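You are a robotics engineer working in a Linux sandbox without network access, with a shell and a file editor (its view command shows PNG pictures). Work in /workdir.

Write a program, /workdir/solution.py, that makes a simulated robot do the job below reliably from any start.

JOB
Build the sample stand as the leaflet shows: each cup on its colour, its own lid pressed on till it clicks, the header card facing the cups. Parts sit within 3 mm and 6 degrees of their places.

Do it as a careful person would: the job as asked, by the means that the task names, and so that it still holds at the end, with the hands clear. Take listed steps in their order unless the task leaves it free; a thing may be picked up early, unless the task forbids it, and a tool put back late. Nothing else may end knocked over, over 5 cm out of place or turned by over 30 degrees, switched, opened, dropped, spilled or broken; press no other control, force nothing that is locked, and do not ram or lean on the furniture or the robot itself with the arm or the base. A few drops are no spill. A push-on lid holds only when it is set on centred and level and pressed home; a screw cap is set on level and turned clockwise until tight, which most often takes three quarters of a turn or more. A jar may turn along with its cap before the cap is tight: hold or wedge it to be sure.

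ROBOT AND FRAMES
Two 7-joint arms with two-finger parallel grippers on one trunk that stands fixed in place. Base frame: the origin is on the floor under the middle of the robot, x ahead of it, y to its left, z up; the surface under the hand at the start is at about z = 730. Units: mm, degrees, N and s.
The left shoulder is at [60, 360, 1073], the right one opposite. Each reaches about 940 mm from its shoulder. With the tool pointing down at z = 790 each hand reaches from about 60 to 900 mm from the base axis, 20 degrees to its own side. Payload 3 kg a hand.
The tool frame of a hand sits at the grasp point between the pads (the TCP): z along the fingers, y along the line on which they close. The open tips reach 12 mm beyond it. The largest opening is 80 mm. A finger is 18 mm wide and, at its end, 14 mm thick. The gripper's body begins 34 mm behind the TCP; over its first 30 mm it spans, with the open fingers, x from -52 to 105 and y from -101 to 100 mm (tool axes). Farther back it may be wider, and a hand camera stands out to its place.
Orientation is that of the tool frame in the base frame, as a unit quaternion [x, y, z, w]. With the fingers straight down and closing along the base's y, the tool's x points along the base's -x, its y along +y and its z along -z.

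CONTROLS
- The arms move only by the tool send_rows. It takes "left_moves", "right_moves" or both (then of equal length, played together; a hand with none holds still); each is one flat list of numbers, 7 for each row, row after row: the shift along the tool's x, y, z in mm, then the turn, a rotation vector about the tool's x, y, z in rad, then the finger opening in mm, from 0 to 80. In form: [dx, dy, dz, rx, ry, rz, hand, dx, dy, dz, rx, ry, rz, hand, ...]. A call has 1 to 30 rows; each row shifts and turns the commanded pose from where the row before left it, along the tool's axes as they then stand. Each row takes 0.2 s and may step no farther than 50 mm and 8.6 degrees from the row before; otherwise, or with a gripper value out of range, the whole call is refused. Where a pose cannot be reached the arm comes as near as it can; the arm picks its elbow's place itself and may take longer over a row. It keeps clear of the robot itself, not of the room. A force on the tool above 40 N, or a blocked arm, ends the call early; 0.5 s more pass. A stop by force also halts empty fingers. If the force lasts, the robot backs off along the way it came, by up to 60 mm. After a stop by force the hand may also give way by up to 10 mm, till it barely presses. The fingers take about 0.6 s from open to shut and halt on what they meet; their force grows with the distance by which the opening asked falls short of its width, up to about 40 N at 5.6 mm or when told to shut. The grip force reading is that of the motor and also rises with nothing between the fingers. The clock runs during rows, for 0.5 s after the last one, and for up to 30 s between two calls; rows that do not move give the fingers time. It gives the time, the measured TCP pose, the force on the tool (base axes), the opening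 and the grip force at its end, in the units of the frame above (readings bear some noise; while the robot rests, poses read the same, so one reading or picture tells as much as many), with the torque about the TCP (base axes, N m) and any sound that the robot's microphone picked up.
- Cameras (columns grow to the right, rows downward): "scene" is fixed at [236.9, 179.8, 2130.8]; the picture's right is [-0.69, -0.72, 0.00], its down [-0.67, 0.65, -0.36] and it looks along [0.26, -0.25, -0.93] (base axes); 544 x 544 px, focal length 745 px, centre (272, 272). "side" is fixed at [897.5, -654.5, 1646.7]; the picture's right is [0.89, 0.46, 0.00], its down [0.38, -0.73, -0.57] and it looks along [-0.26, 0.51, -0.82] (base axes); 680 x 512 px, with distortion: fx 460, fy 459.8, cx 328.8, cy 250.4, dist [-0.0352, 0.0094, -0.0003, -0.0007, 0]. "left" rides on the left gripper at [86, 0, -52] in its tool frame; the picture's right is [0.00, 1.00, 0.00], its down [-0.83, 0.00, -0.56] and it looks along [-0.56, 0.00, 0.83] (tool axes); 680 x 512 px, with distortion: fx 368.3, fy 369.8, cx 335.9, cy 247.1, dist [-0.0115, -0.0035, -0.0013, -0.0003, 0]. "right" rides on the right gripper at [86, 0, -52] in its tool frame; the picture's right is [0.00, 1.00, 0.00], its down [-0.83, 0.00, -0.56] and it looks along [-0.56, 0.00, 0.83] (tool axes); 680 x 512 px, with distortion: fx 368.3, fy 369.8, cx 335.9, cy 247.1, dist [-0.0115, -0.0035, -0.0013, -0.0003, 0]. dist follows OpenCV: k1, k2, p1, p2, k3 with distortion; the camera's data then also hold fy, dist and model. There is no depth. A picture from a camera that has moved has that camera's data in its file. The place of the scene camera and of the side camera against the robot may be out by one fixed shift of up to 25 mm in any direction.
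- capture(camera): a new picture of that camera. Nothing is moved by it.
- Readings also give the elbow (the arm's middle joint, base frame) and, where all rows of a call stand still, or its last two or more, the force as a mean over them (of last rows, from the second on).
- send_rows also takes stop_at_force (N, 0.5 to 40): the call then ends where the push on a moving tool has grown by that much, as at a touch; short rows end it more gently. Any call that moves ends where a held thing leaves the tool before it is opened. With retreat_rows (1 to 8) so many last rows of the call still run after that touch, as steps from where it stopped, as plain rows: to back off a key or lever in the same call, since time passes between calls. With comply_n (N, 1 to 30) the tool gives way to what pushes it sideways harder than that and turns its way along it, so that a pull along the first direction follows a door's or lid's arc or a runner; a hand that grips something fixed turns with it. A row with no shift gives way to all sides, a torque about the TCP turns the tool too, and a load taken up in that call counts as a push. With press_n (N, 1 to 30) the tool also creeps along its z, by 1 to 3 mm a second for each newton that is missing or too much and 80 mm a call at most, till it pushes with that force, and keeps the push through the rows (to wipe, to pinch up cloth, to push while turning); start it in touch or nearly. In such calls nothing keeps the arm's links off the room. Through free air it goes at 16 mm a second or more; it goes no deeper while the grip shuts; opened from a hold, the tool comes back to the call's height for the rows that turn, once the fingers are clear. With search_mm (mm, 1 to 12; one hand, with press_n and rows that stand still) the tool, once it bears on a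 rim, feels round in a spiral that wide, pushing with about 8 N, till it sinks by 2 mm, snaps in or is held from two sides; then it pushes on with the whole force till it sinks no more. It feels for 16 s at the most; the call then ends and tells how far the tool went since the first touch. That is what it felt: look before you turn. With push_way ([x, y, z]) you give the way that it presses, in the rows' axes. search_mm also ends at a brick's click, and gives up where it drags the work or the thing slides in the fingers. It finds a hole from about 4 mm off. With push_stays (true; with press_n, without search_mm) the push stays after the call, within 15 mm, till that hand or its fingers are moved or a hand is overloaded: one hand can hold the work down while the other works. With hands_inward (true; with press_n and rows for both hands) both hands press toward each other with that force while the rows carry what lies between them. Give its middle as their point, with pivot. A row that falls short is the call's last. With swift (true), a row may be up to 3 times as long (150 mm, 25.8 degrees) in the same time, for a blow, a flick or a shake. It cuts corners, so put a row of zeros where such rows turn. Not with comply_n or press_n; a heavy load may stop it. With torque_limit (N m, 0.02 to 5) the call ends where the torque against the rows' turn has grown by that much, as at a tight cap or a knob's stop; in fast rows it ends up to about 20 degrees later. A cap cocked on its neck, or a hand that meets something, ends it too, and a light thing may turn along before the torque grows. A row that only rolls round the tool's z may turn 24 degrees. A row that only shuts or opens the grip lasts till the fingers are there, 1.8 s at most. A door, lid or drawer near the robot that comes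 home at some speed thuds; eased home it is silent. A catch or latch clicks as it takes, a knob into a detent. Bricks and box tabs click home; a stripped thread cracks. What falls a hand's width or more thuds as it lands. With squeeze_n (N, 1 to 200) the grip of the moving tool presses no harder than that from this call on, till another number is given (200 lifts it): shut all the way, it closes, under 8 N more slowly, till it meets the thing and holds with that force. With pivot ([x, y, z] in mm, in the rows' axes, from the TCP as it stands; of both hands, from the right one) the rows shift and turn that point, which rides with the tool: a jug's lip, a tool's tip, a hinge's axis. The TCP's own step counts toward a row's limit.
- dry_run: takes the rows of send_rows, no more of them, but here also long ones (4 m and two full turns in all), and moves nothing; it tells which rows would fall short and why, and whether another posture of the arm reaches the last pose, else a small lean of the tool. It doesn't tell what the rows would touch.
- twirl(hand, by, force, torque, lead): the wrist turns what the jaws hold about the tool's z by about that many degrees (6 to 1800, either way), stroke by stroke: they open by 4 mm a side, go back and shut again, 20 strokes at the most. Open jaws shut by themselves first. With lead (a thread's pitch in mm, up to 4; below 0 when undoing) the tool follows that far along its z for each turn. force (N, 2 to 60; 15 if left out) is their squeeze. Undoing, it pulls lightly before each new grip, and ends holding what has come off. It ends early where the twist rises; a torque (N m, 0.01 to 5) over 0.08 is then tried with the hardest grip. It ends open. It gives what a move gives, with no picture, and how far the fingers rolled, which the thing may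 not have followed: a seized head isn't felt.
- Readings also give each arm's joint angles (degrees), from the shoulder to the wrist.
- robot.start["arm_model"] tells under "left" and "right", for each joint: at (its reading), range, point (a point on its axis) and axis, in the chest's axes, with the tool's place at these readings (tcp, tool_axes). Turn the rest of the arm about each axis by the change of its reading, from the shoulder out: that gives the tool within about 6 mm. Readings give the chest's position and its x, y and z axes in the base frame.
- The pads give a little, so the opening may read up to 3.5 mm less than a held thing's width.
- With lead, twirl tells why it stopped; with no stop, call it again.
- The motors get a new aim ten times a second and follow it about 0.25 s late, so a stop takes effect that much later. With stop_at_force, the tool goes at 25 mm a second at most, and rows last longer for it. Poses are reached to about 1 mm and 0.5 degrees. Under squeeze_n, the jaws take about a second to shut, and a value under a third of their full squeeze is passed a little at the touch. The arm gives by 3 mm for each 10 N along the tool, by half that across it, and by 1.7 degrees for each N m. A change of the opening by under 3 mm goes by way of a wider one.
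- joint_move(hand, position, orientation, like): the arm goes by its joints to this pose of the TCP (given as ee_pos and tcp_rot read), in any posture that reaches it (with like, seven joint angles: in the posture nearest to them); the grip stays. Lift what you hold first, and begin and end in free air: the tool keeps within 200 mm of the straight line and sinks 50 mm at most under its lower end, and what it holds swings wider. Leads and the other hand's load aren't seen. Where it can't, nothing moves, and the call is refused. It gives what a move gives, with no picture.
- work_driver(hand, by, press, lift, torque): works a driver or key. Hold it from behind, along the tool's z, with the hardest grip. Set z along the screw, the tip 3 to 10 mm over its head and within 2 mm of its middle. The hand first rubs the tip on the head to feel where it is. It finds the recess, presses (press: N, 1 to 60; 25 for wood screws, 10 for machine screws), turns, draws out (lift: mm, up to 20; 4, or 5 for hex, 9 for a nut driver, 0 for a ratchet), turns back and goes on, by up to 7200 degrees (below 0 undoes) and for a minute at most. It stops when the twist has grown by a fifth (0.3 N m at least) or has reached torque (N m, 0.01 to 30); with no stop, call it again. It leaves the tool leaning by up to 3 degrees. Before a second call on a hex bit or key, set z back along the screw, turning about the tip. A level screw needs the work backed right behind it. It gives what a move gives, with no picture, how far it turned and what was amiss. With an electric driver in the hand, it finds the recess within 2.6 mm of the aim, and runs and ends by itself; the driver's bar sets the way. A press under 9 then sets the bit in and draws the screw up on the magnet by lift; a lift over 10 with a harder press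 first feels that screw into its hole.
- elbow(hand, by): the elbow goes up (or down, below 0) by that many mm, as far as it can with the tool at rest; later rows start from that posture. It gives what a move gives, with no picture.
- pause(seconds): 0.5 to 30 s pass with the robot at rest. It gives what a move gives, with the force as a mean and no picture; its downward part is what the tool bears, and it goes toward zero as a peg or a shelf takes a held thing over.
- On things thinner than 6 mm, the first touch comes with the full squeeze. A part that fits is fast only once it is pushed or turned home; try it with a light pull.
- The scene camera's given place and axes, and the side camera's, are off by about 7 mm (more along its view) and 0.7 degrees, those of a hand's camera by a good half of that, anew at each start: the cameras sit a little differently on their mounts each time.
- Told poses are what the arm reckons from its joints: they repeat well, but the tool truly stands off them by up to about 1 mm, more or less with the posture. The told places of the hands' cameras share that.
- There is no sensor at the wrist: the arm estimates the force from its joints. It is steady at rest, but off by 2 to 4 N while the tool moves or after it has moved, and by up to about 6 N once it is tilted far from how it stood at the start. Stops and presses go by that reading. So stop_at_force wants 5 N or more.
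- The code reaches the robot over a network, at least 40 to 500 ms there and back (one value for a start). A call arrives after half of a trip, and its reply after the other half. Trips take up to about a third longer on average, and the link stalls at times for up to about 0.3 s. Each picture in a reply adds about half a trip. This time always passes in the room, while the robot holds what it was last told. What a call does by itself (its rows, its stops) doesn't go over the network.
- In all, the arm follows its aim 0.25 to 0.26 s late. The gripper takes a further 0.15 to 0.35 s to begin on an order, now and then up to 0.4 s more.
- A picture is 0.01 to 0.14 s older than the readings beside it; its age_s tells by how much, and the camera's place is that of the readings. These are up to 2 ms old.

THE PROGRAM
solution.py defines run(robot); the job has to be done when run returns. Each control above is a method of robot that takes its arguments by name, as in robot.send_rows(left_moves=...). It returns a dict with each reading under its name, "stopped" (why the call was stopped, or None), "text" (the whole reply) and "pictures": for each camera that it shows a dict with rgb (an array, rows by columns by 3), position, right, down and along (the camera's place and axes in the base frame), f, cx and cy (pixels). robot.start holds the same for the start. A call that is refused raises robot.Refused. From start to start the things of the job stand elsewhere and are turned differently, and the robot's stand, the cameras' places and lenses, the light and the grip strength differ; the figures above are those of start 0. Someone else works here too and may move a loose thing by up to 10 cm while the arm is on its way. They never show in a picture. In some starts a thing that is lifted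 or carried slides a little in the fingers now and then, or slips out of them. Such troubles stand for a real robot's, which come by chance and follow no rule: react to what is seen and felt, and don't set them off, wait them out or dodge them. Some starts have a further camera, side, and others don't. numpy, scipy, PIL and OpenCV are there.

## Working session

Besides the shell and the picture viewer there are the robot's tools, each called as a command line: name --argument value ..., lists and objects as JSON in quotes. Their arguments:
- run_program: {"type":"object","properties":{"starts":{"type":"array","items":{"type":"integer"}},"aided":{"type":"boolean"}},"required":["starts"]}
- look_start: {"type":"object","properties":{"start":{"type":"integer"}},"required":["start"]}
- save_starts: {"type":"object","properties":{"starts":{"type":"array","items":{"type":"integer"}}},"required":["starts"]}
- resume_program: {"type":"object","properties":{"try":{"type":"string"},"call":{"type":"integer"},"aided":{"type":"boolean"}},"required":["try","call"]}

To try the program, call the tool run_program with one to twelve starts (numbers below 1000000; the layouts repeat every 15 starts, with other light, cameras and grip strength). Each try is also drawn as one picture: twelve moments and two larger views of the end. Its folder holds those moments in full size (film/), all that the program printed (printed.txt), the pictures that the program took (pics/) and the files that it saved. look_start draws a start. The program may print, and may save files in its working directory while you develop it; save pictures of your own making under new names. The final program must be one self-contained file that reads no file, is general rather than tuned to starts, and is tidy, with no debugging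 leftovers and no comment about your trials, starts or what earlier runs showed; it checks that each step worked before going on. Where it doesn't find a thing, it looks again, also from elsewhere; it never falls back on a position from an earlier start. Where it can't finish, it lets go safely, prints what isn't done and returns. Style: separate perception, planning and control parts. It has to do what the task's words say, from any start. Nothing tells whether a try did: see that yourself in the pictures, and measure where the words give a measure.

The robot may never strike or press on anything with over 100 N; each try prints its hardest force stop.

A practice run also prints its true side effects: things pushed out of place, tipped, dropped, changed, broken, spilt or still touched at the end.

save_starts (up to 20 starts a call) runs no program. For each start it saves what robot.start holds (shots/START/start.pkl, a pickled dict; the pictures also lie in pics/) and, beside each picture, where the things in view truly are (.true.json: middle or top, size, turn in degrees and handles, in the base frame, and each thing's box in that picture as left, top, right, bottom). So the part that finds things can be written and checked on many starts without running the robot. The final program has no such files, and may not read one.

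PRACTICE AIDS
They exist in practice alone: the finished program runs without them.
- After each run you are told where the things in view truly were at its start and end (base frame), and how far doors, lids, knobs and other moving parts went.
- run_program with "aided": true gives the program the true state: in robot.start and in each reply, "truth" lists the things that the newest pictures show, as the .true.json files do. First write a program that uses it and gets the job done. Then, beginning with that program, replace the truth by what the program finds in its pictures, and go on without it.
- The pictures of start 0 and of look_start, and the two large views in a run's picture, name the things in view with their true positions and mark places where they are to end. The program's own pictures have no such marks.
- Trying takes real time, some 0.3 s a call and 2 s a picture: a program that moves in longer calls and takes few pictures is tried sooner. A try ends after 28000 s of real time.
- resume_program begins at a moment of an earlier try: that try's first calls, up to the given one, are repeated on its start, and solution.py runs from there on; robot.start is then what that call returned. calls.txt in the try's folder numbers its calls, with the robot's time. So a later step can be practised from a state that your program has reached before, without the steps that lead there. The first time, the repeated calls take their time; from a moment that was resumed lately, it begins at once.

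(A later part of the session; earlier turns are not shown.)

```bash
cd /workdir; cat src/h_steps.py; cat src/f_control.py
```

```text
# ======================================================================================
# The job: the leaflet's steps
# ======================================================================================

class Assembly(Workbench):

    def aim(self, picture, seat, receiver):
        """Measures the stand. Returns the seat, moved by the play of the part that offers it."""
        self.see_stand(picture)
        if receiver is None:
            return seat
        fit, before = self.see(receiver, [picture], PLAY), receiver.seat
        if not fit.good(0.3, 0):
            raise Trouble(f'the {receiver} is not where it was')
        if fit.good():
            receiver.pose, receiver.seat = fit.pose, inverse(self.base.pose) @ fit.pose
        return receiver.seat @ inverse(before) @ seat

    def mount(self, seat, offset, set_in, receiver=None):
        """Sets the held part in its seat from an offset, and lets go only when it is seen to sit right."""
        hold = self.hold
        for tries_left in (2, 1, 0):
            seat = self.aim(self.carry(shift(*offset) @ self.base.pose @ seat), seat, receiver)
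            doubt = set_in(self.base.pose @ seat)
            self.see_stand(self.see_hold())
            if misfit(hold.thing, hold.pose, self.base.pose @ seat) < 2.5 and not (doubt and tries_left):
                self.let_go()
                return self.check_seated(hold.thing, seat, hold.arm)
            self.back_out()
        raise Trouble(f'the {hold.thing} does not go into its place')

    def check_seated(self, thing, seat, arm):
        """Looks whether a part has stayed in its seat; in doubt, also from another side."""
        pictures, self.focus = [], thing.middle
        for _ in range(2):
            if pictures:
                arm.move(raised(arm.pose, 40), raised(arm.pose @ turn('z', np.copysign(60, roll(arm.side, arm.pose))), 40))
            pictures.append(arm.look())
            fit = self.see(thing, pictures, SEATED)
            if fit.good(0.45) and misfit(thing, fit.pose, self.base.pose @ seat) < 3:
                thing.pose, thing.seat = fit.pose, inverse(self.base.pose) @ fit.pose
                return
        raise Trouble(f'the {thing} has not stayed in its place')

    def plug(self, seat, depth, aside=0.0):
        self.mount(seat, (depth + 15) * UP + aside * self.base.pose[:3, 1], lambda goal: self.plug_in(goal, depth))

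    @staticmethod
    def vacant(seats, things):
        return [seat for seat in seats if all(t.seat is None or gap(seat, t.seat)[0] > 50 for t in things)]

    def fit_upright(self, upright):
        seats = [flat(x, ROW_Y, MORTISE_FLOOR) for x in span(MORTISE_X)]
        self.plug(self.fetch(upright, self.vacant(seats, self.uprights)), BASE_TOP - MORTISE_FLOOR)

    def fit_shelf(self, shelf):
        first, second = sorted((apply(t.seat, [0, 0, SHOULDER]) for t in self.uprights), key=lambda point: point[0])
        x, y, _ = second - first
        seat = flat(*(first + second)[:2] / 2, MORTISE_FLOOR + SHOULDER, np.degrees(np.arctan2(y, x)))
        self.plug(self.fetch(shelf, [seat], self.uprights), UPRIGHT_HEIGHT - SHOULDER)

    def fit_peg(self, peg):
        seats = [flat(*t.seat[:2, 3], MORTISE_FLOOR + CROSS_HOLE_Z - PEG_SIDE / 2, yaw_of(t.seat)) for t in self.uprights]
        seat = self.fetch(peg, self.vacant(seats, self.pegs), [self.shelf, *self.uprights])
        upright = min(self.uprights, key=lambda upright: gap(upright.seat, seat)[0])
        self.mount(seat, 8 * UP - PEG_RUN_UP * (self.base.pose @ seat)[:3, 1], self.push_peg, upright)

    def push_peg(self, goal):
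        """Nothing stops a peg at its place, and the stand slides easily, so it goes by distance alone."""
        way = goal[:3, 1]
        self.line_up(goal, way, PEG_HALF + 11, (0, PEG_HALF, 0))
        for longest in (np.inf, PEG_HALF, PEG_HALF):
            if 1 < self.lag(goal, way) < longest:
                self.hold.arm.feel((self.lag(goal, way) + 0.4) * way)

    def place_cup(self, cup):
        seat = self.fetch(cup, [flat(*apply(self.shelf.seat, [DOT_X[cup.colour], 0, 0])[:2], BASE_TOP)], [self.shelf])
        self.mount(seat, (SHELF_TOP - BASE_TOP + 15) * UP, self.lower_cup)

    def lower_cup(self, goal):
        self.line_up(goal, -UP, SHELF_TOP - BASE_TOP, tolerance=0.6)
        self.hold.arm.feel(self.lag(goal, -UP) * -UP)

    def press_lid(self, lid):
        cup, height = self.cups[COLOURS.index(lid.colour)], CUP_HEIGHT[lid.colour]
        seat = self.fetch(lid, [flat(*apply(cup.seat, [0, 0, height])[:2], BASE_TOP + height - LID_OVERLAP)], [cup])
        self.mount(seat, (LID_OVERLAP + 20) * UP, self.snap_lid, cup)

    def snap_lid(self, goal):
        """Presses ever harder till the lid snaps on. Returns True if no snap was heard."""
        hold, snaps = self.hold, self.link.snaps
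        self.line_up(goal, -UP, LID_OVERLAP)
        hold.arm.feel(-10 * UP, 5, step=2)
        for force in (14, 22, 30):
            hold.arm.press(-UP, force, 1.0)
            if self.link.snaps > snaps:
                return False
        return True

    def fit_card(self, card):
        if card.pose is not None and self.dragged and (plans := self.planner.drags(card, self.holder, [(self.card_home, 0)])):
            self.drag(self.choose(plans))
            self.dragged = False
        self.plug(self.fetch(card, [shift(0, SLOT_Y, SLOT_FLOOR)], [self.holder]), BASE_TOP - SLOT_FLOOR, 8.0)

    def steps(self):
        return ([(self.fit_upright, t) for t in self.uprights] + [(self.fit_shelf, self.shelf)]
                + [(self.fit_peg, t) for t in self.pegs] + [(self.place_cup, t) for t in self.cups]
                + [(self.press_lid, t) for t in self.lids] + [(self.fit_card, self.card)])

    def pending(self):
        return [(step, thing) for step, thing in self.steps() if thing.seat is None]

    def build(self):
        """Does the steps in their order. After any trouble it frees the hands and looks over the table again."""
        troubles, in_order = Counter(), False
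        while self.pending():
            try:
                if not in_order:
                    self.free_hands()
                    self.survey()
                    in_order = True
                step, thing = self.pending()[0]
                step(thing)
            except Trouble as trouble:
                print(f'Trouble: {trouble}.')
                thing, in_order = self.pending()[0][1], False
                troubles[thing] += 1
                if troubles[thing] > 4:
                    break


def run(robot):
    job = Assembly(robot)
    for action in (job.build, job.free_hands):
        try:
            action()
        except Trouble as trouble:
            print(f'Stopped: {trouble}.')
    missing = [str(thing) for _, thing in job.pending()]
    print(f'Not in place: {", ".join(missing)}.' if missing else 'The stand is built.')


# ======================================================================================
# Control: one arm's moves, grip and camera
# ======================================================================================

class Trouble(Exception):
    """A step went wrong in a way that another try may mend."""


class Slip(Trouble):
    """The robot felt a held thing leave the fingers."""


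class Link:
    """The robot, its newest readings, and a count of the snaps and clicks that it has heard."""

    def __init__(self, robot):
        self.robot, self.readings, self.snaps = robot, robot.start, 0

    def call(self, control, **arguments):
        try:
            reply = getattr(self.robot, control)(**arguments)
        except self.robot.Refused as refusal:
            raise Trouble(f'the robot refuses: {refusal}') from refusal
        if 'left_ee_pos' in reply:
            self.readings = reply
        self.snaps += bool(re.search('heard:.*(snap|click)', reply['text']))
        return reply


def rows_through(start, poses, step, angle=8.0):
    """Row steps (mm and rad, along the tool's axes) that lead in straight lines through the poses."""
    rows = []
    for goal in poses:
        change = untwist(inverse(start) @ goal)
        count = int(max(np.linalg.norm(change[:3]) / step, np.linalg.norm(change[3:]) / angle)) + 1
        for index in range(count):
            turned = twist([0, 0, 0, *(change[3:] * index / count)])
            rows.append([*(change[:3] / count @ turned[:3, :3]), *np.radians(change[3:] / count)])
        start = goal
    return rows


class Arm:
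    def __init__(self, link, side):
        self.link, self.side = link, side
        self.camera = Camera()
        self.opening = 80.0
        self.exact = None
        self.first_posture = list(self.read('joint angles'))

    def read(self, name):
        return self.link.readings[f'{self.side}_{name}']

    @property
    def pose(self):
        """The tool's pose; a picture taken since the last move tells its turn more finely than the readings."""
        if self.exact is not None:
            return self.exact
        pose = shift(*self.read('ee_pos'))
        pose[:3, :3] = Rotation.from_quat(self.read('tcp_rot')).as_matrix()
        return pose

    @property
    def width(self):
        return self.read('width')

    @property
    def force(self):
        return np.array(self.read('ft_force'))

    @property
    def roll(self):
        return SIDES[self.side] * (self.read('joint angles')[-1] - ROLL_MIDDLE)

    @property
    def twisted(self):
        """Whether upper arm or forearm have wound themselves far round, toward the ends of their joints."""
        return np.abs(self.read('joint angles')[:5:2]).max() > 105

    def route(self, goal, height):
        return route(self.side, self.pose, goal, height, self.roll)

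    def moves(self, rows):
        return {f'{self.side}_moves': [float(value) for row in rows for value in (*row, self.opening)]}

    def send(self, rows, **options):
        """Plays the rows. Returns the last reply."""
        self.exact = None
        for first in range(0, len(rows), 30):
            reply = self.link.call('send_rows', **self.moves(rows[first:first + 30]), **options)
            if reply['stopped']:
                break
        return reply

    def play(self, rows, **options):
        """Plays rows that nothing should stop."""
        stopped = self.send(rows, **options)['stopped']
        if stopped:
            raise (Slip if 'left the tool' in stopped else Trouble)(f'the {self.side} arm was {stopped}')

    def still(self, count=1, **options):
        return self.send([[0.0] * 6] * count, **options)

    def reaches(self, poses):
        rows = rows_through(self.pose, poses[::-1 - len(poses) // 24][::-1], 400, 70)
        return 'every row is in reach' in self.link.call('dry_run', **self.moves(rows[:30]))['text']

    def move(self, *poses, step=45.0):
        """Moves through free air."""
        self.play(rows_through(self.pose, poses, step))
        distance, angle = gap(self.pose, poses[-1])
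        if distance > 8 or angle > 4:
            raise Trouble(f'the {self.side} arm falls short of its goal')

    def swing(self, goal):
        """Goes by the joints to a pose, in a posture like the first one."""
        self.exact = None
        self.link.call('joint_move', hand=self.side, position=goal[:3, 3].tolist(),
                       orientation=Rotation.from_matrix(goal[:3, :3]).as_quat().tolist(), like=self.first_posture)

    def shift_rows(self, shifts, step):
        return rows_through(self.pose, [shift(*total) @ self.pose for total in np.cumsum(shifts, axis=0)], step)

    def slide(self, *shifts, step=20.0, **options):
        """Shifts the tool along the base's axes and leaves its turn alone."""
        self.play(self.shift_rows(shifts, step), **options)

    def feel(self, way, force=6.0, step=3.0):
        """Moves slowly by a shift or till it touches, and eases a push. Returns how far short it stopped."""
        goal, before, along = self.pose[:3, 3] + way, self.force, way / np.linalg.norm(way)
        self.send(self.shift_rows([way], step), stop_at_force=force)
        short = (goal - self.pose[:3, 3]) @ along
        if (before - self.force) @ along > 6:
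            self.slide(-1.5 * along)
        return short

    def press(self, way, force, seconds=0.6, **options):
        """Pushes in a direction with a force."""
        self.still(round(seconds / 0.2), press_n=force, push_way=(way @ self.pose[:3, :3]).tolist(), **options)

    def settle(self, goal, back, point=(0, 0, 0), tolerance=0.35, tries=5):
        """Brings a point that rides with the tool (in its axes) to its place at the goal. The arm moves in
        small jumps, so it backs off and comes again till it is near enough."""
        way = back / np.linalg.norm(back)
        self.move(goal, step=10.0)
        if gap(goal, self.pose)[1] > 0.55:
            self.move(shift(*back) @ goal, goal, step=10.0)
        for _ in range(tries):
            error = apply(goal, point) - apply(self.pose, point)
            if np.linalg.norm(error - (error @ way) * way) < tolerance and abs(error @ way) < 1.2:
                break
            self.slide(back + 0.75 * error, -back)

    def shut(self, force, opening=0.0):
        """Shuts the fingers with a force, but no farther than to an opening. A light grip needs time to settle."""
        self.opening = opening
        self.still(2 if force > 8 else 1, squeeze_n=force)
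        for _ in range(0 if force > 8 else 6):
            before = self.width
            self.link.call('pause', seconds=1.0)
            if abs(before - self.width) < 0.4:
                break

    def open(self, opening):
        self.opening = float(min(opening, 80))
        self.still(2)

    def look(self):
        data = self.link.call('capture', camera=self.side)['pictures'][self.side]
        picture = Picture(data, self.camera, self.pose, self.width)
        self.exact = picture.tool
        return picture
```

```bash
cd /workdir; cat src/e_plan.py
```

```text
# ======================================================================================
# Planning: grips, reach, clearance and routes
# ======================================================================================

SIDES = {'left': 1, 'right': -1}
DOWN = turn('y', 180)
ARM_LENGTH, WRIST_BEHIND, WRIST_OFFSET = 719.0, 207.0, 88.0
ROLL_MIDDLE, ROLL_RANGE = -45.0, 166.0
FINGER_TIP, FINGER_HALF = 12.0, 9.0
PEG_RUN_UP = PEG_HALF + 26
CLEARANCES = {'upright': 25, 'shelf': 15, 'peg': 15, 'cup': 20, 'lid': 15, 'card': 12}
ARM_CLEARANCE = 50.0


def shoulder(side):
    return np.array([60.0, 360.0 * SIDES[side], 1073.0])


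def wrist(side, tool):
    """Where the wrist joint is for one or many poses of the tool, and the way from the tool's axis to it."""
    axis = tool[..., :3, 2]
    behind = tool[..., :3, 3] - WRIST_BEHIND * axis
    way = shoulder(side) - behind
    way -= (way * axis).sum(-1, keepdims=True) * axis
    return behind + WRIST_OFFSET * way, way


def reach_margin(side, tool):
    return ARM_LENGTH - np.linalg.norm(wrist(side, tool)[0] - shoulder(side), axis=-1)


def roll(side, tool):
    """The last joint's turn from the middle of its range, counted about the vertical."""
    way = wrist(side, tool)[1]
    x, y = ((way * tool[..., :3, axis]).sum(-1) for axis in (0, 1))
    return wrap(np.degrees(np.arctan2(y, x)) - SIDES[side] * ROLL_MIDDLE)


def arm_points(side, tool):
    """Points on the wrist and the near end of the forearm."""
    joint = wrist(side, tool)[0]
    forearm = (shoulder(side) + [0, 0, 150] - joint) / 730
    return np.vstack([joint + 62 * BALL + length * forearm for length in (0, 60, 120)])


def heading(side, tool, near):
    """The tool's yaw, unwrapped the way the wrist has to turn if its roll is near a given one."""
    x, y, _ = tool[:3, 3] - shoulder(side)
    return np.degrees(np.arctan2(y, x)) + near + wrap(roll(side, tool) - near)


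def lean_and_yaw(tool):
    """The smallest turn (a rotation vector) from straight down to the tool's axis, and the yaw that remains."""
    axis = np.cross(tool[:3, 2], [0, 0, 1])
    lean = axis / max(np.linalg.norm(axis), 1e-9) * (180 - tilt_of(tool))
    return lean, yaw_of(twist([0, 0, 0, *-lean]) @ tool @ DOWN)


class Course:
    """The way between two poses of a tool, with the wrist turning the way in which it is free. Its steps
    are place, lean and yaw; with steady, the lean is that of the load, which then does not tip on the way."""

    def __init__(self, side, start, goal, start_roll=None, steady=False):
        start_roll = roll(side, start) if start_roll is None else start_roll
        winding = heading(side, goal, roll(side, goal)) - heading(side, start, start_roll)
        self.side, self.ends = side, np.array([start, goal])
        self.slant = twist([0, 0, 0, *lean_and_yaw(goal)[0] @ goal[:3, :3] * steady])
        (first_lean, first_yaw), (last_lean, last_yaw) = map(lean_and_yaw, self.ends @ inverse(self.slant))
        self.first = np.array([*start[:3, 3], *first_lean, first_yaw])
        self.last = np.array([*goal[:3, 3], *last_lean, first_yaw + winding + wrap(last_yaw - first_yaw - winding)])

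    def pose(self, step):
        return twist(step[:6]) @ turn('z', step[6]) @ DOWN @ self.slant

    def strain(self, tools):
        """How much nearer than the ends these poses come to the limits of the arm."""
        reach, spin = min(20, *reach_margin(self.side, self.ends)), max(135, *np.abs(roll(self.side, self.ends)))
        return np.maximum(reach - reach_margin(self.side, tools), 0) + np.maximum(np.abs(roll(self.side, tools)) - spin, 0)


def route(side, start, goal, height, start_roll=None):
    """Poses up to a height, straight across and down."""
    course = Course(side, *(shift(z=max(0.0, height - pose[2, 3])) @ pose for pose in (start, goal)), start_roll)
    count = int(np.linalg.norm((course.last - course.first) * [1, 1, 1, 3, 3, 3, 3]) / 120) + 2
    return [course.pose(step) for step in np.linspace(course.first, course.last, count)] + [goal]


def cheapest_path(tolls, start, goal):
    """The cells of a grid along which the sum of the tolls is least."""
    index = np.arange(tolls.size).reshape(tolls.shape)
    ring_of = np.pad(index, 1, constant_values=-1)
    links = []
    for step in itertools.product((0, 1), (-1, 0, 1), (-1, 0, 1)):
        beside = np.roll(ring_of, np.negative(step), (0, 1, 2))[1:-1, 1:-1, 1:-1]
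        links.append((index[beside >= 0], beside[beside >= 0], np.full(np.sum(beside >= 0), np.linalg.norm(step))))
    here, there, lengths = map(np.concatenate, zip(*links))
    graph = sparse.csr_matrix((lengths * (tolls.flat[here] + tolls.flat[there]), (here, there)), (tolls.size,) * 2)
    before = sparse.csgraph.dijkstra(graph, indices=index[start], return_predecessors=True)[1]
    path = [index[goal]]
    while before[path[-1]] >= 0:
        path.append(before[path[-1]])
    return np.transpose(np.unravel_index(path[::-1], tolls.shape))


class Relief:
    """The height of what stands on each small square of the table, a little widened."""

    CELL, STEP = 4.0, 16.0

    def __init__(self, things, surroundings):
        self.origin = surroundings.origin
        heights = np.kron(np.minimum(surroundings.heights, 400), np.ones((2, 2)))
        for shape, pose in known(things):
            for body, _ in shape.solids:
                corners = apply(pose, body.corners) - self.origin
                outline = cv2.convexHull((corners[:, 1::-1] / self.CELL).round().astype(np.int32))
                heights = np.maximum(heights, cv2.fillConvexPoly(np.zeros_like(heights), outline, corners[:, 2].max()))
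        self.heights = ndimage.grey_dilation(heights, size=5).astype(np.float32)

    def lowest(self, side, tool, places, points, clearances):
        """For each place, the least height of a tool so turned at which its points have their clearances,
        and the arm its own."""
        arm = arm_points(side, tool)[::3] - tool[:3, 3]
        offsets, stride = np.r_[points @ tool[:3, :3].T, arm], [self.heights.shape[1], 1]
        clearances = np.r_[clearances, np.full(len(arm), ARM_CLEARANCE)]
        cells, steps = ((xy / self.CELL).round().astype(int) @ stride for xy in (places - self.origin[:2], offsets[:, :2]))
        needed = self.heights.take(cells[:, None] + steps, mode='clip') + np.float32(clearances - offsets[:, 2])
        return self.origin[2] + needed.max(1)

    def low_route(self, course, points, clearances):
        """Poses between the ends of a course, low over bare table where there is a way, else over the things."""
        xs, ys = np.arange(336, 930, self.STEP), np.arange(-544, 550, self.STEP)
        places = lattice(xs, ys, [0])[:, :2]
        steps = np.linspace(course.first, course.last, int(np.linalg.norm((course.last - course.first)[3:]) / 15) + 2)
        tolls = np.zeros((len(steps), len(xs), len(ys)))
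        for step, layer in zip(steps, tolls):
            tools = np.tile(course.pose(step), (len(places), 1, 1))
            tools[:, :2, 3], tools[:, 2, 3] = places, self.lowest(course.side, tools[0], places, points, clearances)
            layer.flat = 1 + (tools[:, 2, 3] - tools[:, 2, 3].min()) / 6 + 2 * course.strain(tools)
        start, goal = ((index % len(steps), np.abs(xs - steps[index, 0]).argmin(), np.abs(ys - steps[index, 1]).argmin())
                       for index in (0, -1))
        cells = cheapest_path(tolls + ndimage.gaussian_filter(tolls, (0, 1, 1)), start, goal)
        path = steps[cells[:, 0]]
        path[1:-1, :2] = places[0] + self.STEP * cells[1:-1, 1:]
        path[1:-1] = (path[:-2] + path[1:-1] + path[2:]) / 3
        poses = [course.pose(step) for step in path]
        needed = np.array([self.lowest(course.side, pose, pose[None, :2, 3], points, clearances)[0] for pose in poses])
        apart = np.abs(np.subtract.outer(*[np.arange(len(poses))] * 2))
        heights = (needed - 1.5 * self.STEP * np.maximum(apart - 1, 0)).max(1)
        return [shift(z=height - pose[2, 3]) @ pose for pose, height in zip(poses, heights)]


def sledge_path(start, goal):
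    """Poses by which the card drags its holder along: it can only turn it, and push it at right angles."""
    x, y, _ = (goal - start)[:3, 3]
    length, first = np.hypot(x, y), yaw_of(start)
    square = first + wrap(np.degrees(np.arctan2(y, x)) + 90 - first, 180)
    last = square + wrap(yaw_of(goal) - square)
    keys = np.array([[0, first], [0, square], [1, square], [1, last]])
    path = []
    for before, after in zip(keys, keys[1:]):
        count = int(np.max(np.abs(after - before) * [length / 15, 1 / 8])) + 1
        for share, yaw in np.linspace(before, after, count + 1)[1:]:
            path.append(flat(*(start[:3, 3] + share * np.array([x, y, 0])), yaw))
    return path


def surface(xs, ys, zs, step):
    """Points on the surface of a box."""
    points = lattice(*(np.linspace(lo, hi, int(np.ceil(abs(hi - lo) / step)) + 1) for lo, hi in (xs, ys, zs)))
    return points[((points == points.min(0)) | (points == points.max(0))).any(1)]


HAND_BOXES = (((span(24), span(101), (-46, -34)), 12), ((span(31), span(101), (-100, -56)), 15),
              (((-52, -25), span(17), (-80, -40)), 14), (((68, 105), span(14), (-75, -35)), 14),
              ((span(50), span(101), (-145, -115)), 30))
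HAND_POINTS = np.vstack([*(surface(*box, step) for box, step in HAND_BOXES), lattice((42, 55), [0], (-58, -72)),
                         *(ring(52, z, 16) for z in range(-250, -99, 25))])
SLEDGE_POINTS = np.vstack([surface(span(80), span(2.5), (0, 30), 10), surface(span(40), span(25), (-2, 15), 10)])
BALL = np.vstack([ring(np.cos(a), np.sin(a), 12) for a in np.radians([-75, -45, -15, 15])])


def finger_points(opening):
    tip = surface(span(FINGER_HALF), (0, 14), (-5, FINGER_TIP), 4.7)
    shank = np.vstack([surface(span(10), (y - 10, y), (z, z), 5) for y, z in ((17, -10), (20, -15), (23.5, -20), (27, -26))])
    finger = np.r_[tip, shank] + [0, opening / 2, 0]
    return np.r_[finger, finger * [1, -1, 1]]


@dataclass
class Grip:
    """The tool's pose in a part's frame. A rough grip serves only to bring the part nearer.
    With a run-up, the part goes into its place along its y from so far away."""
    tool: np.ndarray
    width: float
    cost: float = 0.0
    rough: bool = False
    run_up: float = 0.0


def both_ways(*values):
    return [0] + [sign * value for value in values for sign in (1, -1)]


def from_above(x, y, floor, yaw, lean=0.0):
    """A tool pose over a point with the fingertips down to a floor, leaning about the closing axis."""
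    sin, cos = np.sin(np.radians(lean)), np.cos(np.radians(lean))
    return flat(x, y, floor + FINGER_TIP * cos + FINGER_HALF * abs(sin), yaw) @ DOWN @ turn('y', lean)


def grips(thing):
    """The ways to hold a part, leaving out those that its symmetries give."""
    if thing.kind == 'upright':
        return [Grip(flat(0, 0, height, yaw) @ DOWN @ turn('y', lean), width, cost + abs(lean) / 6)
                for yaw, height, width, cost in ((90, 43, 17.6, 0), (0, 44, 21.7, 1.5)) for lean in both_ways(10, 20)]
    if thing.kind == 'shelf':
        return [Grip(from_above(x, 0, 1.7, yaw + half), width, cost)
                for x, yaw, width, cost in ((-4, 0, 57.8, 0), (21.7, 90, 25.5, 6)) for half in (0, 180)]
    if thing.kind == 'peg':
        found = [Grip(from_above(0, -23, 1.7, -90), PEG_SIDE, run_up=PEG_RUN_UP)]
        for lean in both_ways(10, 20, 28, 34, 39, 44):
            found += [Grip(from_above(0, y, 1.7, 90, lean), PEG_SIDE, abs(lean) / 8 + abs(y) / 15, True) for y in both_ways(12, 23)]
            found.append(Grip(from_above(0, 0, 1.7, 0, lean), 2 * PEG_HALF, abs(lean) / 8 + 3, True))
        return found
    if thing.kind == 'cup':
        height = max(SHELF_TOP - BASE_TOP + FINGER_TIP + 2.5, CUP_HEIGHT[thing.colour] - 4)
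        return [Grip(flat(0, 0, height + abs(lean) / 8) @ DOWN @ turn('y', lean), 2 * CUP_RADIUS[thing.colour],
                     abs(lean) / 5, abs(lean) > 10) for lean in both_ways(8, 18)]
    if thing.kind == 'lid':
        return [Grip(from_above(0, 0, 1.3, 0, lean), 2 * LID_RADIUS[thing.colour], abs(lean) / 5, lean != 0)
                for lean in both_ways(8, 15, 24)]
    found = [Grip(flat(x, 0, CARD_HEIGHT - depth, yaw) @ DOWN @ turn('y', lean), 5.0, cost + abs(x) / 30 + abs(lean) / 8)
             for depth, cost in ((21, 0), (10, 4)) for x in both_ways(44, 65)
             for yaw in (0, 180) for lean in both_ways(15, 30)]
    return [grip for grip in found if fits_hand(thing, grip.tool)]


def fits_hand(thing, tool):
    """Whether the hand's body keeps off the part that it holds."""
    points = apply(inverse(tool), thing.shape.points)
    return all(Convex.box(*box).distance(points).min() > 4 for box, _ in HAND_BOXES)


def symmetries(thing):
    return [turn('z', yaw) for yaw in range(0, 360, thing.shape.period or 15)]


@dataclass
class Pick:
    """How a hand takes a part: it comes down to a pose, and shuts there or at a second one."""
    side: str
    grip: Grip
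    tool: np.ndarray
    opening: float
    cost: float
    second: np.ndarray = None


@dataclass
class Plan:
    """A pick, the poses through which the part then goes, and the parts that have to make way first."""
    thing: Thing
    pick: Pick
    path: list
    cost: float
    obstacles: list = ()

    @property
    def target(self):
        return self.path[-1]


class Planner:
    """Chooses arm, grip and wrist turn so that a part can be taken and set down without touching anything."""

    def __init__(self, things, surroundings, level, failures):
        self.things, self.surroundings, self.level, self.failures = things, surroundings, level, failures

    def room(self, points, ignore=()):
        """How far the points are from the parts and the surroundings."""
        least = self.surroundings.distance(points).min()
        for thing in self.things:
            if thing.pose is not None and thing not in ignore:
                near = points[np.linalg.norm(points - thing.middle, axis=1) < thing.radius + 25]
                if len(near):
                    least = min(least, thing.shape.distance(apply(inverse(thing.pose), near)).min())
        return min(least, 25.0)

    def clearance(self, side, tool, opening, thing, ignore=()):
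        """The least room round the hand while it comes straight down to a pose at which it holds the thing."""
        rise = lattice([0], [0], (0, 14, 28, 45, 70))[:, None]
        body = np.vstack([apply(tool, HAND_POINTS), arm_points(side, tool)])
        fingers = apply(tool, finger_points(opening))
        return min(self.room((fingers + rise).reshape(-1, 3), [thing, *ignore]),
                   self.room((body + rise[::2]).reshape(-1, 3), [thing, *ignore]) - 4, body[:, 2].min() - self.level - 4)

    def cost(self, side, tool, opening, thing, ignore=()):
        """How awkward a pose is; infinite where it can't be taken. With the tool leaning far, the elbow's
        swing widens the wrist's range."""
        margin, spare = reach_margin(side, tool), ROLL_RANGE - abs(roll(side, tool))
        if margin < (0 if spare > -6 else 10) or (spare < 10 and tilt_of(tool) > 155):
            return np.inf
        room = self.clearance(side, tool, opening, thing, ignore)
        if room < 1.0:
            return np.inf
        return (max(0, 35 - margin) ** 2 / 300 + max(0, 42 - spare) ** 2 / 250 + max(0, 16 - room) ** 2 / 30
                + max(0, -SIDES[side] * tool[1, 3]) / 200)

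    def placing_cost(self, side, pose, grip, thing, ignore):
        return max(self.cost(side, pose @ shift(y=-back) @ grip.tool, grip.width + 8, thing, ignore)
                   for back in {0, grip.run_up / 2, grip.run_up})

    def picks(self, thing, side, grip, ignore=()):
        """The ways to take the part with this grip. Fingers that come askew turn a peg or an upright
        straight as they shut."""
        skews = [0]
        if thing.kind in ('peg', 'upright') and (grip.width < 20 or grip.rough):
            skews = both_ways(9, 18, 27, 36) if grip.width < 20 else both_ways(5, 10)
        found = []
        for symmetry in symmetries(thing):
            tool, ways = thing.pose @ symmetry @ grip.tool, []
            for skew, (play, extra) in itertools.product(skews, ((14, 0), (6, 2))):
                cost = grip.cost + abs(skew) / 6 + extra
                if cost < min((way.cost for way in ways), default=np.inf):
                    angle, centre = np.radians(abs(skew)), shift(*tool[:3, 3])
                    opening = min(80, grip.width / np.cos(angle) + 2 * FINGER_HALF * np.tan(angle) + play)
                    askew = centre @ turn('z', skew) @ inverse(centre) @ tool
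                    ways.append(Pick(side, grip, askew, opening, cost + self.cost(side, askew, opening, thing, ignore)))
            if thing.kind == 'card':
                ways += self.tipping_picks(thing, side, grip)
            for way in ways:
                way.cost += 6 * sum(max(gap(way.tool, tool)) < 8 for tool in self.failures)
            found.append(min(ways, key=lambda way: way.cost))
        return [way for way in found if np.isfinite(way.cost)]

    def tipping_picks(self, card, side, grip):
        """A hand that leans outward reaches farther; it then tips card and holder toward itself."""
        toward = np.sign(apply(inverse(card.pose), shoulder(side))[1])
        edge, top = shift(0, toward * HOLDER_HALF, -CARD_SEAT), shift(*grip.tool[:3, 3])
        found = []
        for angle in range(3, 22, 3):
            tool = card.pose @ top @ turn('x', -toward * 1.5 * angle) @ inverse(top) @ grip.tool
            second = card.pose @ edge @ turn('x', -toward * angle) @ inverse(edge) @ grip.tool
            opening = 17 + 0.6 * angle
            cost = max(self.cost(side, pose, opening, card) for pose in (tool, second))
            found.append(Pick(side, grip, tool, opening, grip.cost + 1 + angle / 3 + cost, second))
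        return found

    def plans(self, thing, targets, ignore=(), rough=False):
        """The plans that bring a part to one of the (pose, cost) targets, the cheapest first."""
        found = []
        for grip in sorted(grips(thing), key=lambda grip: grip.cost):
            if (grip.rough and not rough) or grip.cost > min((plan.cost for plan in found), default=np.inf) + 1:
                continue
            for side in SIDES:
                picks = self.picks(thing, side, grip)
                places = self.placings(side, grip, thing, targets, ignore) if picks else []
                pairs = [Plan(thing, pick, [pose], pick.cost + cost
                              + abs(roll(side, pick.tool) - roll(side, pose @ grip.tool)) / 300)
                         for pick in picks for cost, pose in places]
                found += sorted(pairs, key=lambda plan: plan.cost)[:3]
        return sorted(found, key=lambda plan: plan.cost)

    def viewpoints(self, point, sides):
        """Hands and their poses from which the cameras see a point from four sides, near by."""
        views = []
        for side, yaw in itertools.product(sides, range(0, 360, 15)):
            tool = flat(*point[:2], self.level + 165, yaw) @ shift(-25) @ DOWN
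            if np.isfinite(cost := self.cost(side, tool, 80, None)):
                views.append((cost, yaw, side, tool))
        chosen = []
        for view in sorted(views, key=lambda view: view[0]):
            if all(abs(wrap(view[1] - other[1])) > 70 for other in chosen):
                chosen.append(view)
        return sorted(((side, tool) for _, _, side, tool in chosen), key=lambda view: (view[0], roll(*view)))

    def placings(self, side, grip, thing, targets, ignore=()):
        """The (cost, pose) pairs of those (pose, cost) targets at which a hand can let go of a part."""
        places = [(extra + self.placing_cost(side, pose, grip, thing, ignore), pose) for pose, extra in targets]
        return sorted((place for place in places if np.isfinite(place[0])), key=lambda place: place[0])

    def carrying_route(self, side, start, start_roll, goal, thing, held):
        """Poses by which a hand brings its load to a goal, keeping it low, so that it can't fall far."""
        corners = thing.shape.corners()
        load = apply(held, surface(*zip(corners.min(0), corners.max(0)), 12) if thing.shape.period else corners)
        points = np.vstack([load, finger_points(30), HAND_POINTS])
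        clearances = np.where(np.arange(len(points)) < len(load), CLEARANCES[thing.kind], 12.0)
        return Relief(self.things, self.surroundings).low_route(Course(side, start, goal, start_roll, True), points, clearances)

    def free_spots(self, thing):
        """Places on the table with room round the part that both arms reach, the roomiest first."""
        spots = lattice(range(380, 740, 24), range(-288, 289, 24), [self.level + 8])
        room = self.surroundings.distance(spots)
        for other in self.things:
            if other is not thing and other.pose is not None:
                height = other.middle[2] - self.level
                room = np.minimum(room, other.shape.distance(apply(inverse(other.pose), spots + [0, 0, height - 8])) - height / 2)
        margins = np.array([min(reach_margin(side, shift(*spot) @ DOWN) for side in SIDES) for spot in spots])
        merit = np.minimum(room, thing.radius + 55) + np.minimum(margins, 40)
        order = [i for i in np.argsort(-merit) if room[i] > thing.radius + 8 and margins[i] > 5]
        kept = []
        for spot in spots[order]:
            if all(np.linalg.norm(spot - other) > 60 for other in kept):
                kept.append(spot)
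        return [shift(x, y, self.level) for x, y, _ in kept]

    def best_picks(self, thing, ignore=()):
        """The few easiest ways to take a part at all."""
        found = []
        for grip in sorted(grips(thing), key=lambda grip: grip.cost):
            if grip.cost < min((pick.cost for pick in found), default=np.inf) + 1:
                found += [pick for side in SIDES for pick in self.picks(thing, side, grip, ignore)]
        return sorted(found, key=lambda pick: pick.cost)[:4]

    def relays(self, thing, targets, ignore=()):
        """Plans that set the part down where a second plan can take it to its target."""
        here = thing.pose
        for spot in self.free_spots(thing)[:6] if self.best_picks(thing) else ():
            stops = []
            for yaw in range(0, thing.shape.period or 1, 45):
                thing.pose = spot @ turn('z', yaw)
                onward = self.plans(thing, targets, ignore)
                if onward:
                    stops += [(thing.pose @ symmetry, onward[0].cost) for symmetry in symmetries(thing)]
            thing.pose = here
            found = self.plans(thing, stops, rough=True) if stops else []
            if found:
                return found
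        return []

    def asides(self, thing, path):
        """Plans that set a part down away from a path."""
        spots = [spot for spot in self.free_spots(thing) if min(gap(spot, pose)[0] for pose in path) > 130]
        return self.plans(thing, [(spot @ symmetry, 0) for spot in spots[:3] for symmetry in symmetries(thing)], rough=True)

    def unblockings(self, thing, targets, ignore, loose):
        """Plans that set aside a loose part which keeps the hands from this one or from its targets."""
        places = [thing.pose, *(pose for pose, _ in targets[:4])]
        for other in sorted(loose, key=lambda other: min(gap(other.pose, pose)[0] for pose in places))[:4]:
            here, other.pose = other.pose, None
            helps = self.plans(thing, targets, ignore) or self.relays(thing, targets, ignore)
            other.pose = here
            if helps and (found := self.asides(other, places)):
                return found
        return []

    def drags(self, card, holder, goals):
        """Plans that drag the card in its holder to one of the (pose, cost) goals."""
        lids = [t for t in self.things if t.kind == 'lid' and t.pose is not None and t.seat is None]
        least = min(8, self.room(apply(card.pose, SLEDGE_POINTS), [card, holder, *lids]) - 1)
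        courses = []
        for goal, cost in goals:
            path = sledge_path(card.pose, goal)
            swept = np.vstack([apply(pose, SLEDGE_POINTS) for pose in path])
            if self.room(swept, [card, holder, *lids]) > least:
                obstacles = [lid for lid in lids if lid.shape.distance(apply(inverse(lid.pose), swept)).min() < 10]
                courses.append((cost + len(path) / 6 + 3 * len(obstacles), path, obstacles))
        picks = [pick for grip in grips(card) if grip.cost < 3 for side in SIDES
                 for pick in self.picks(card, side, grip) if pick.second is None]
        found = []
        for cost, path, obstacles in sorted(courses, key=lambda course: course[0]):
            for pick in picks:
                worst = max(self.cost(pick.side, pose @ pick.grip.tool, pick.opening, card) for pose in path[::-3])
                if np.isfinite(worst):
                    found.append(Plan(card, pick, path, cost + pick.cost + worst, obstacles))
            if len(found) > 8:
                break
        return sorted(found, key=lambda plan: plan.cost)

    def clearings(self, thing, card, holder):
        """Plans that drag the card out of the way to a part."""
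        picks = self.best_picks(thing, [card, holder])
        here, goals = card.pose, []
        for distance, bearing, yaw in itertools.product(range(50, 251, 40), range(0, 360, 30), range(-90, 91, 30)):
            goal = here @ turn('z', bearing) @ shift(distance) @ turn('z', yaw - bearing)
            if picks and goal[0, 3] < here[0, 3] + 20:
                card.pose = goal
                goals.append((goal, min(self.cost(p.side, p.tool, p.opening, thing, [holder]) for p in picks)))
        card.pose = here
        return self.drags(card, holder, [(goal, cost) for goal, cost in goals if np.isfinite(cost)])
```

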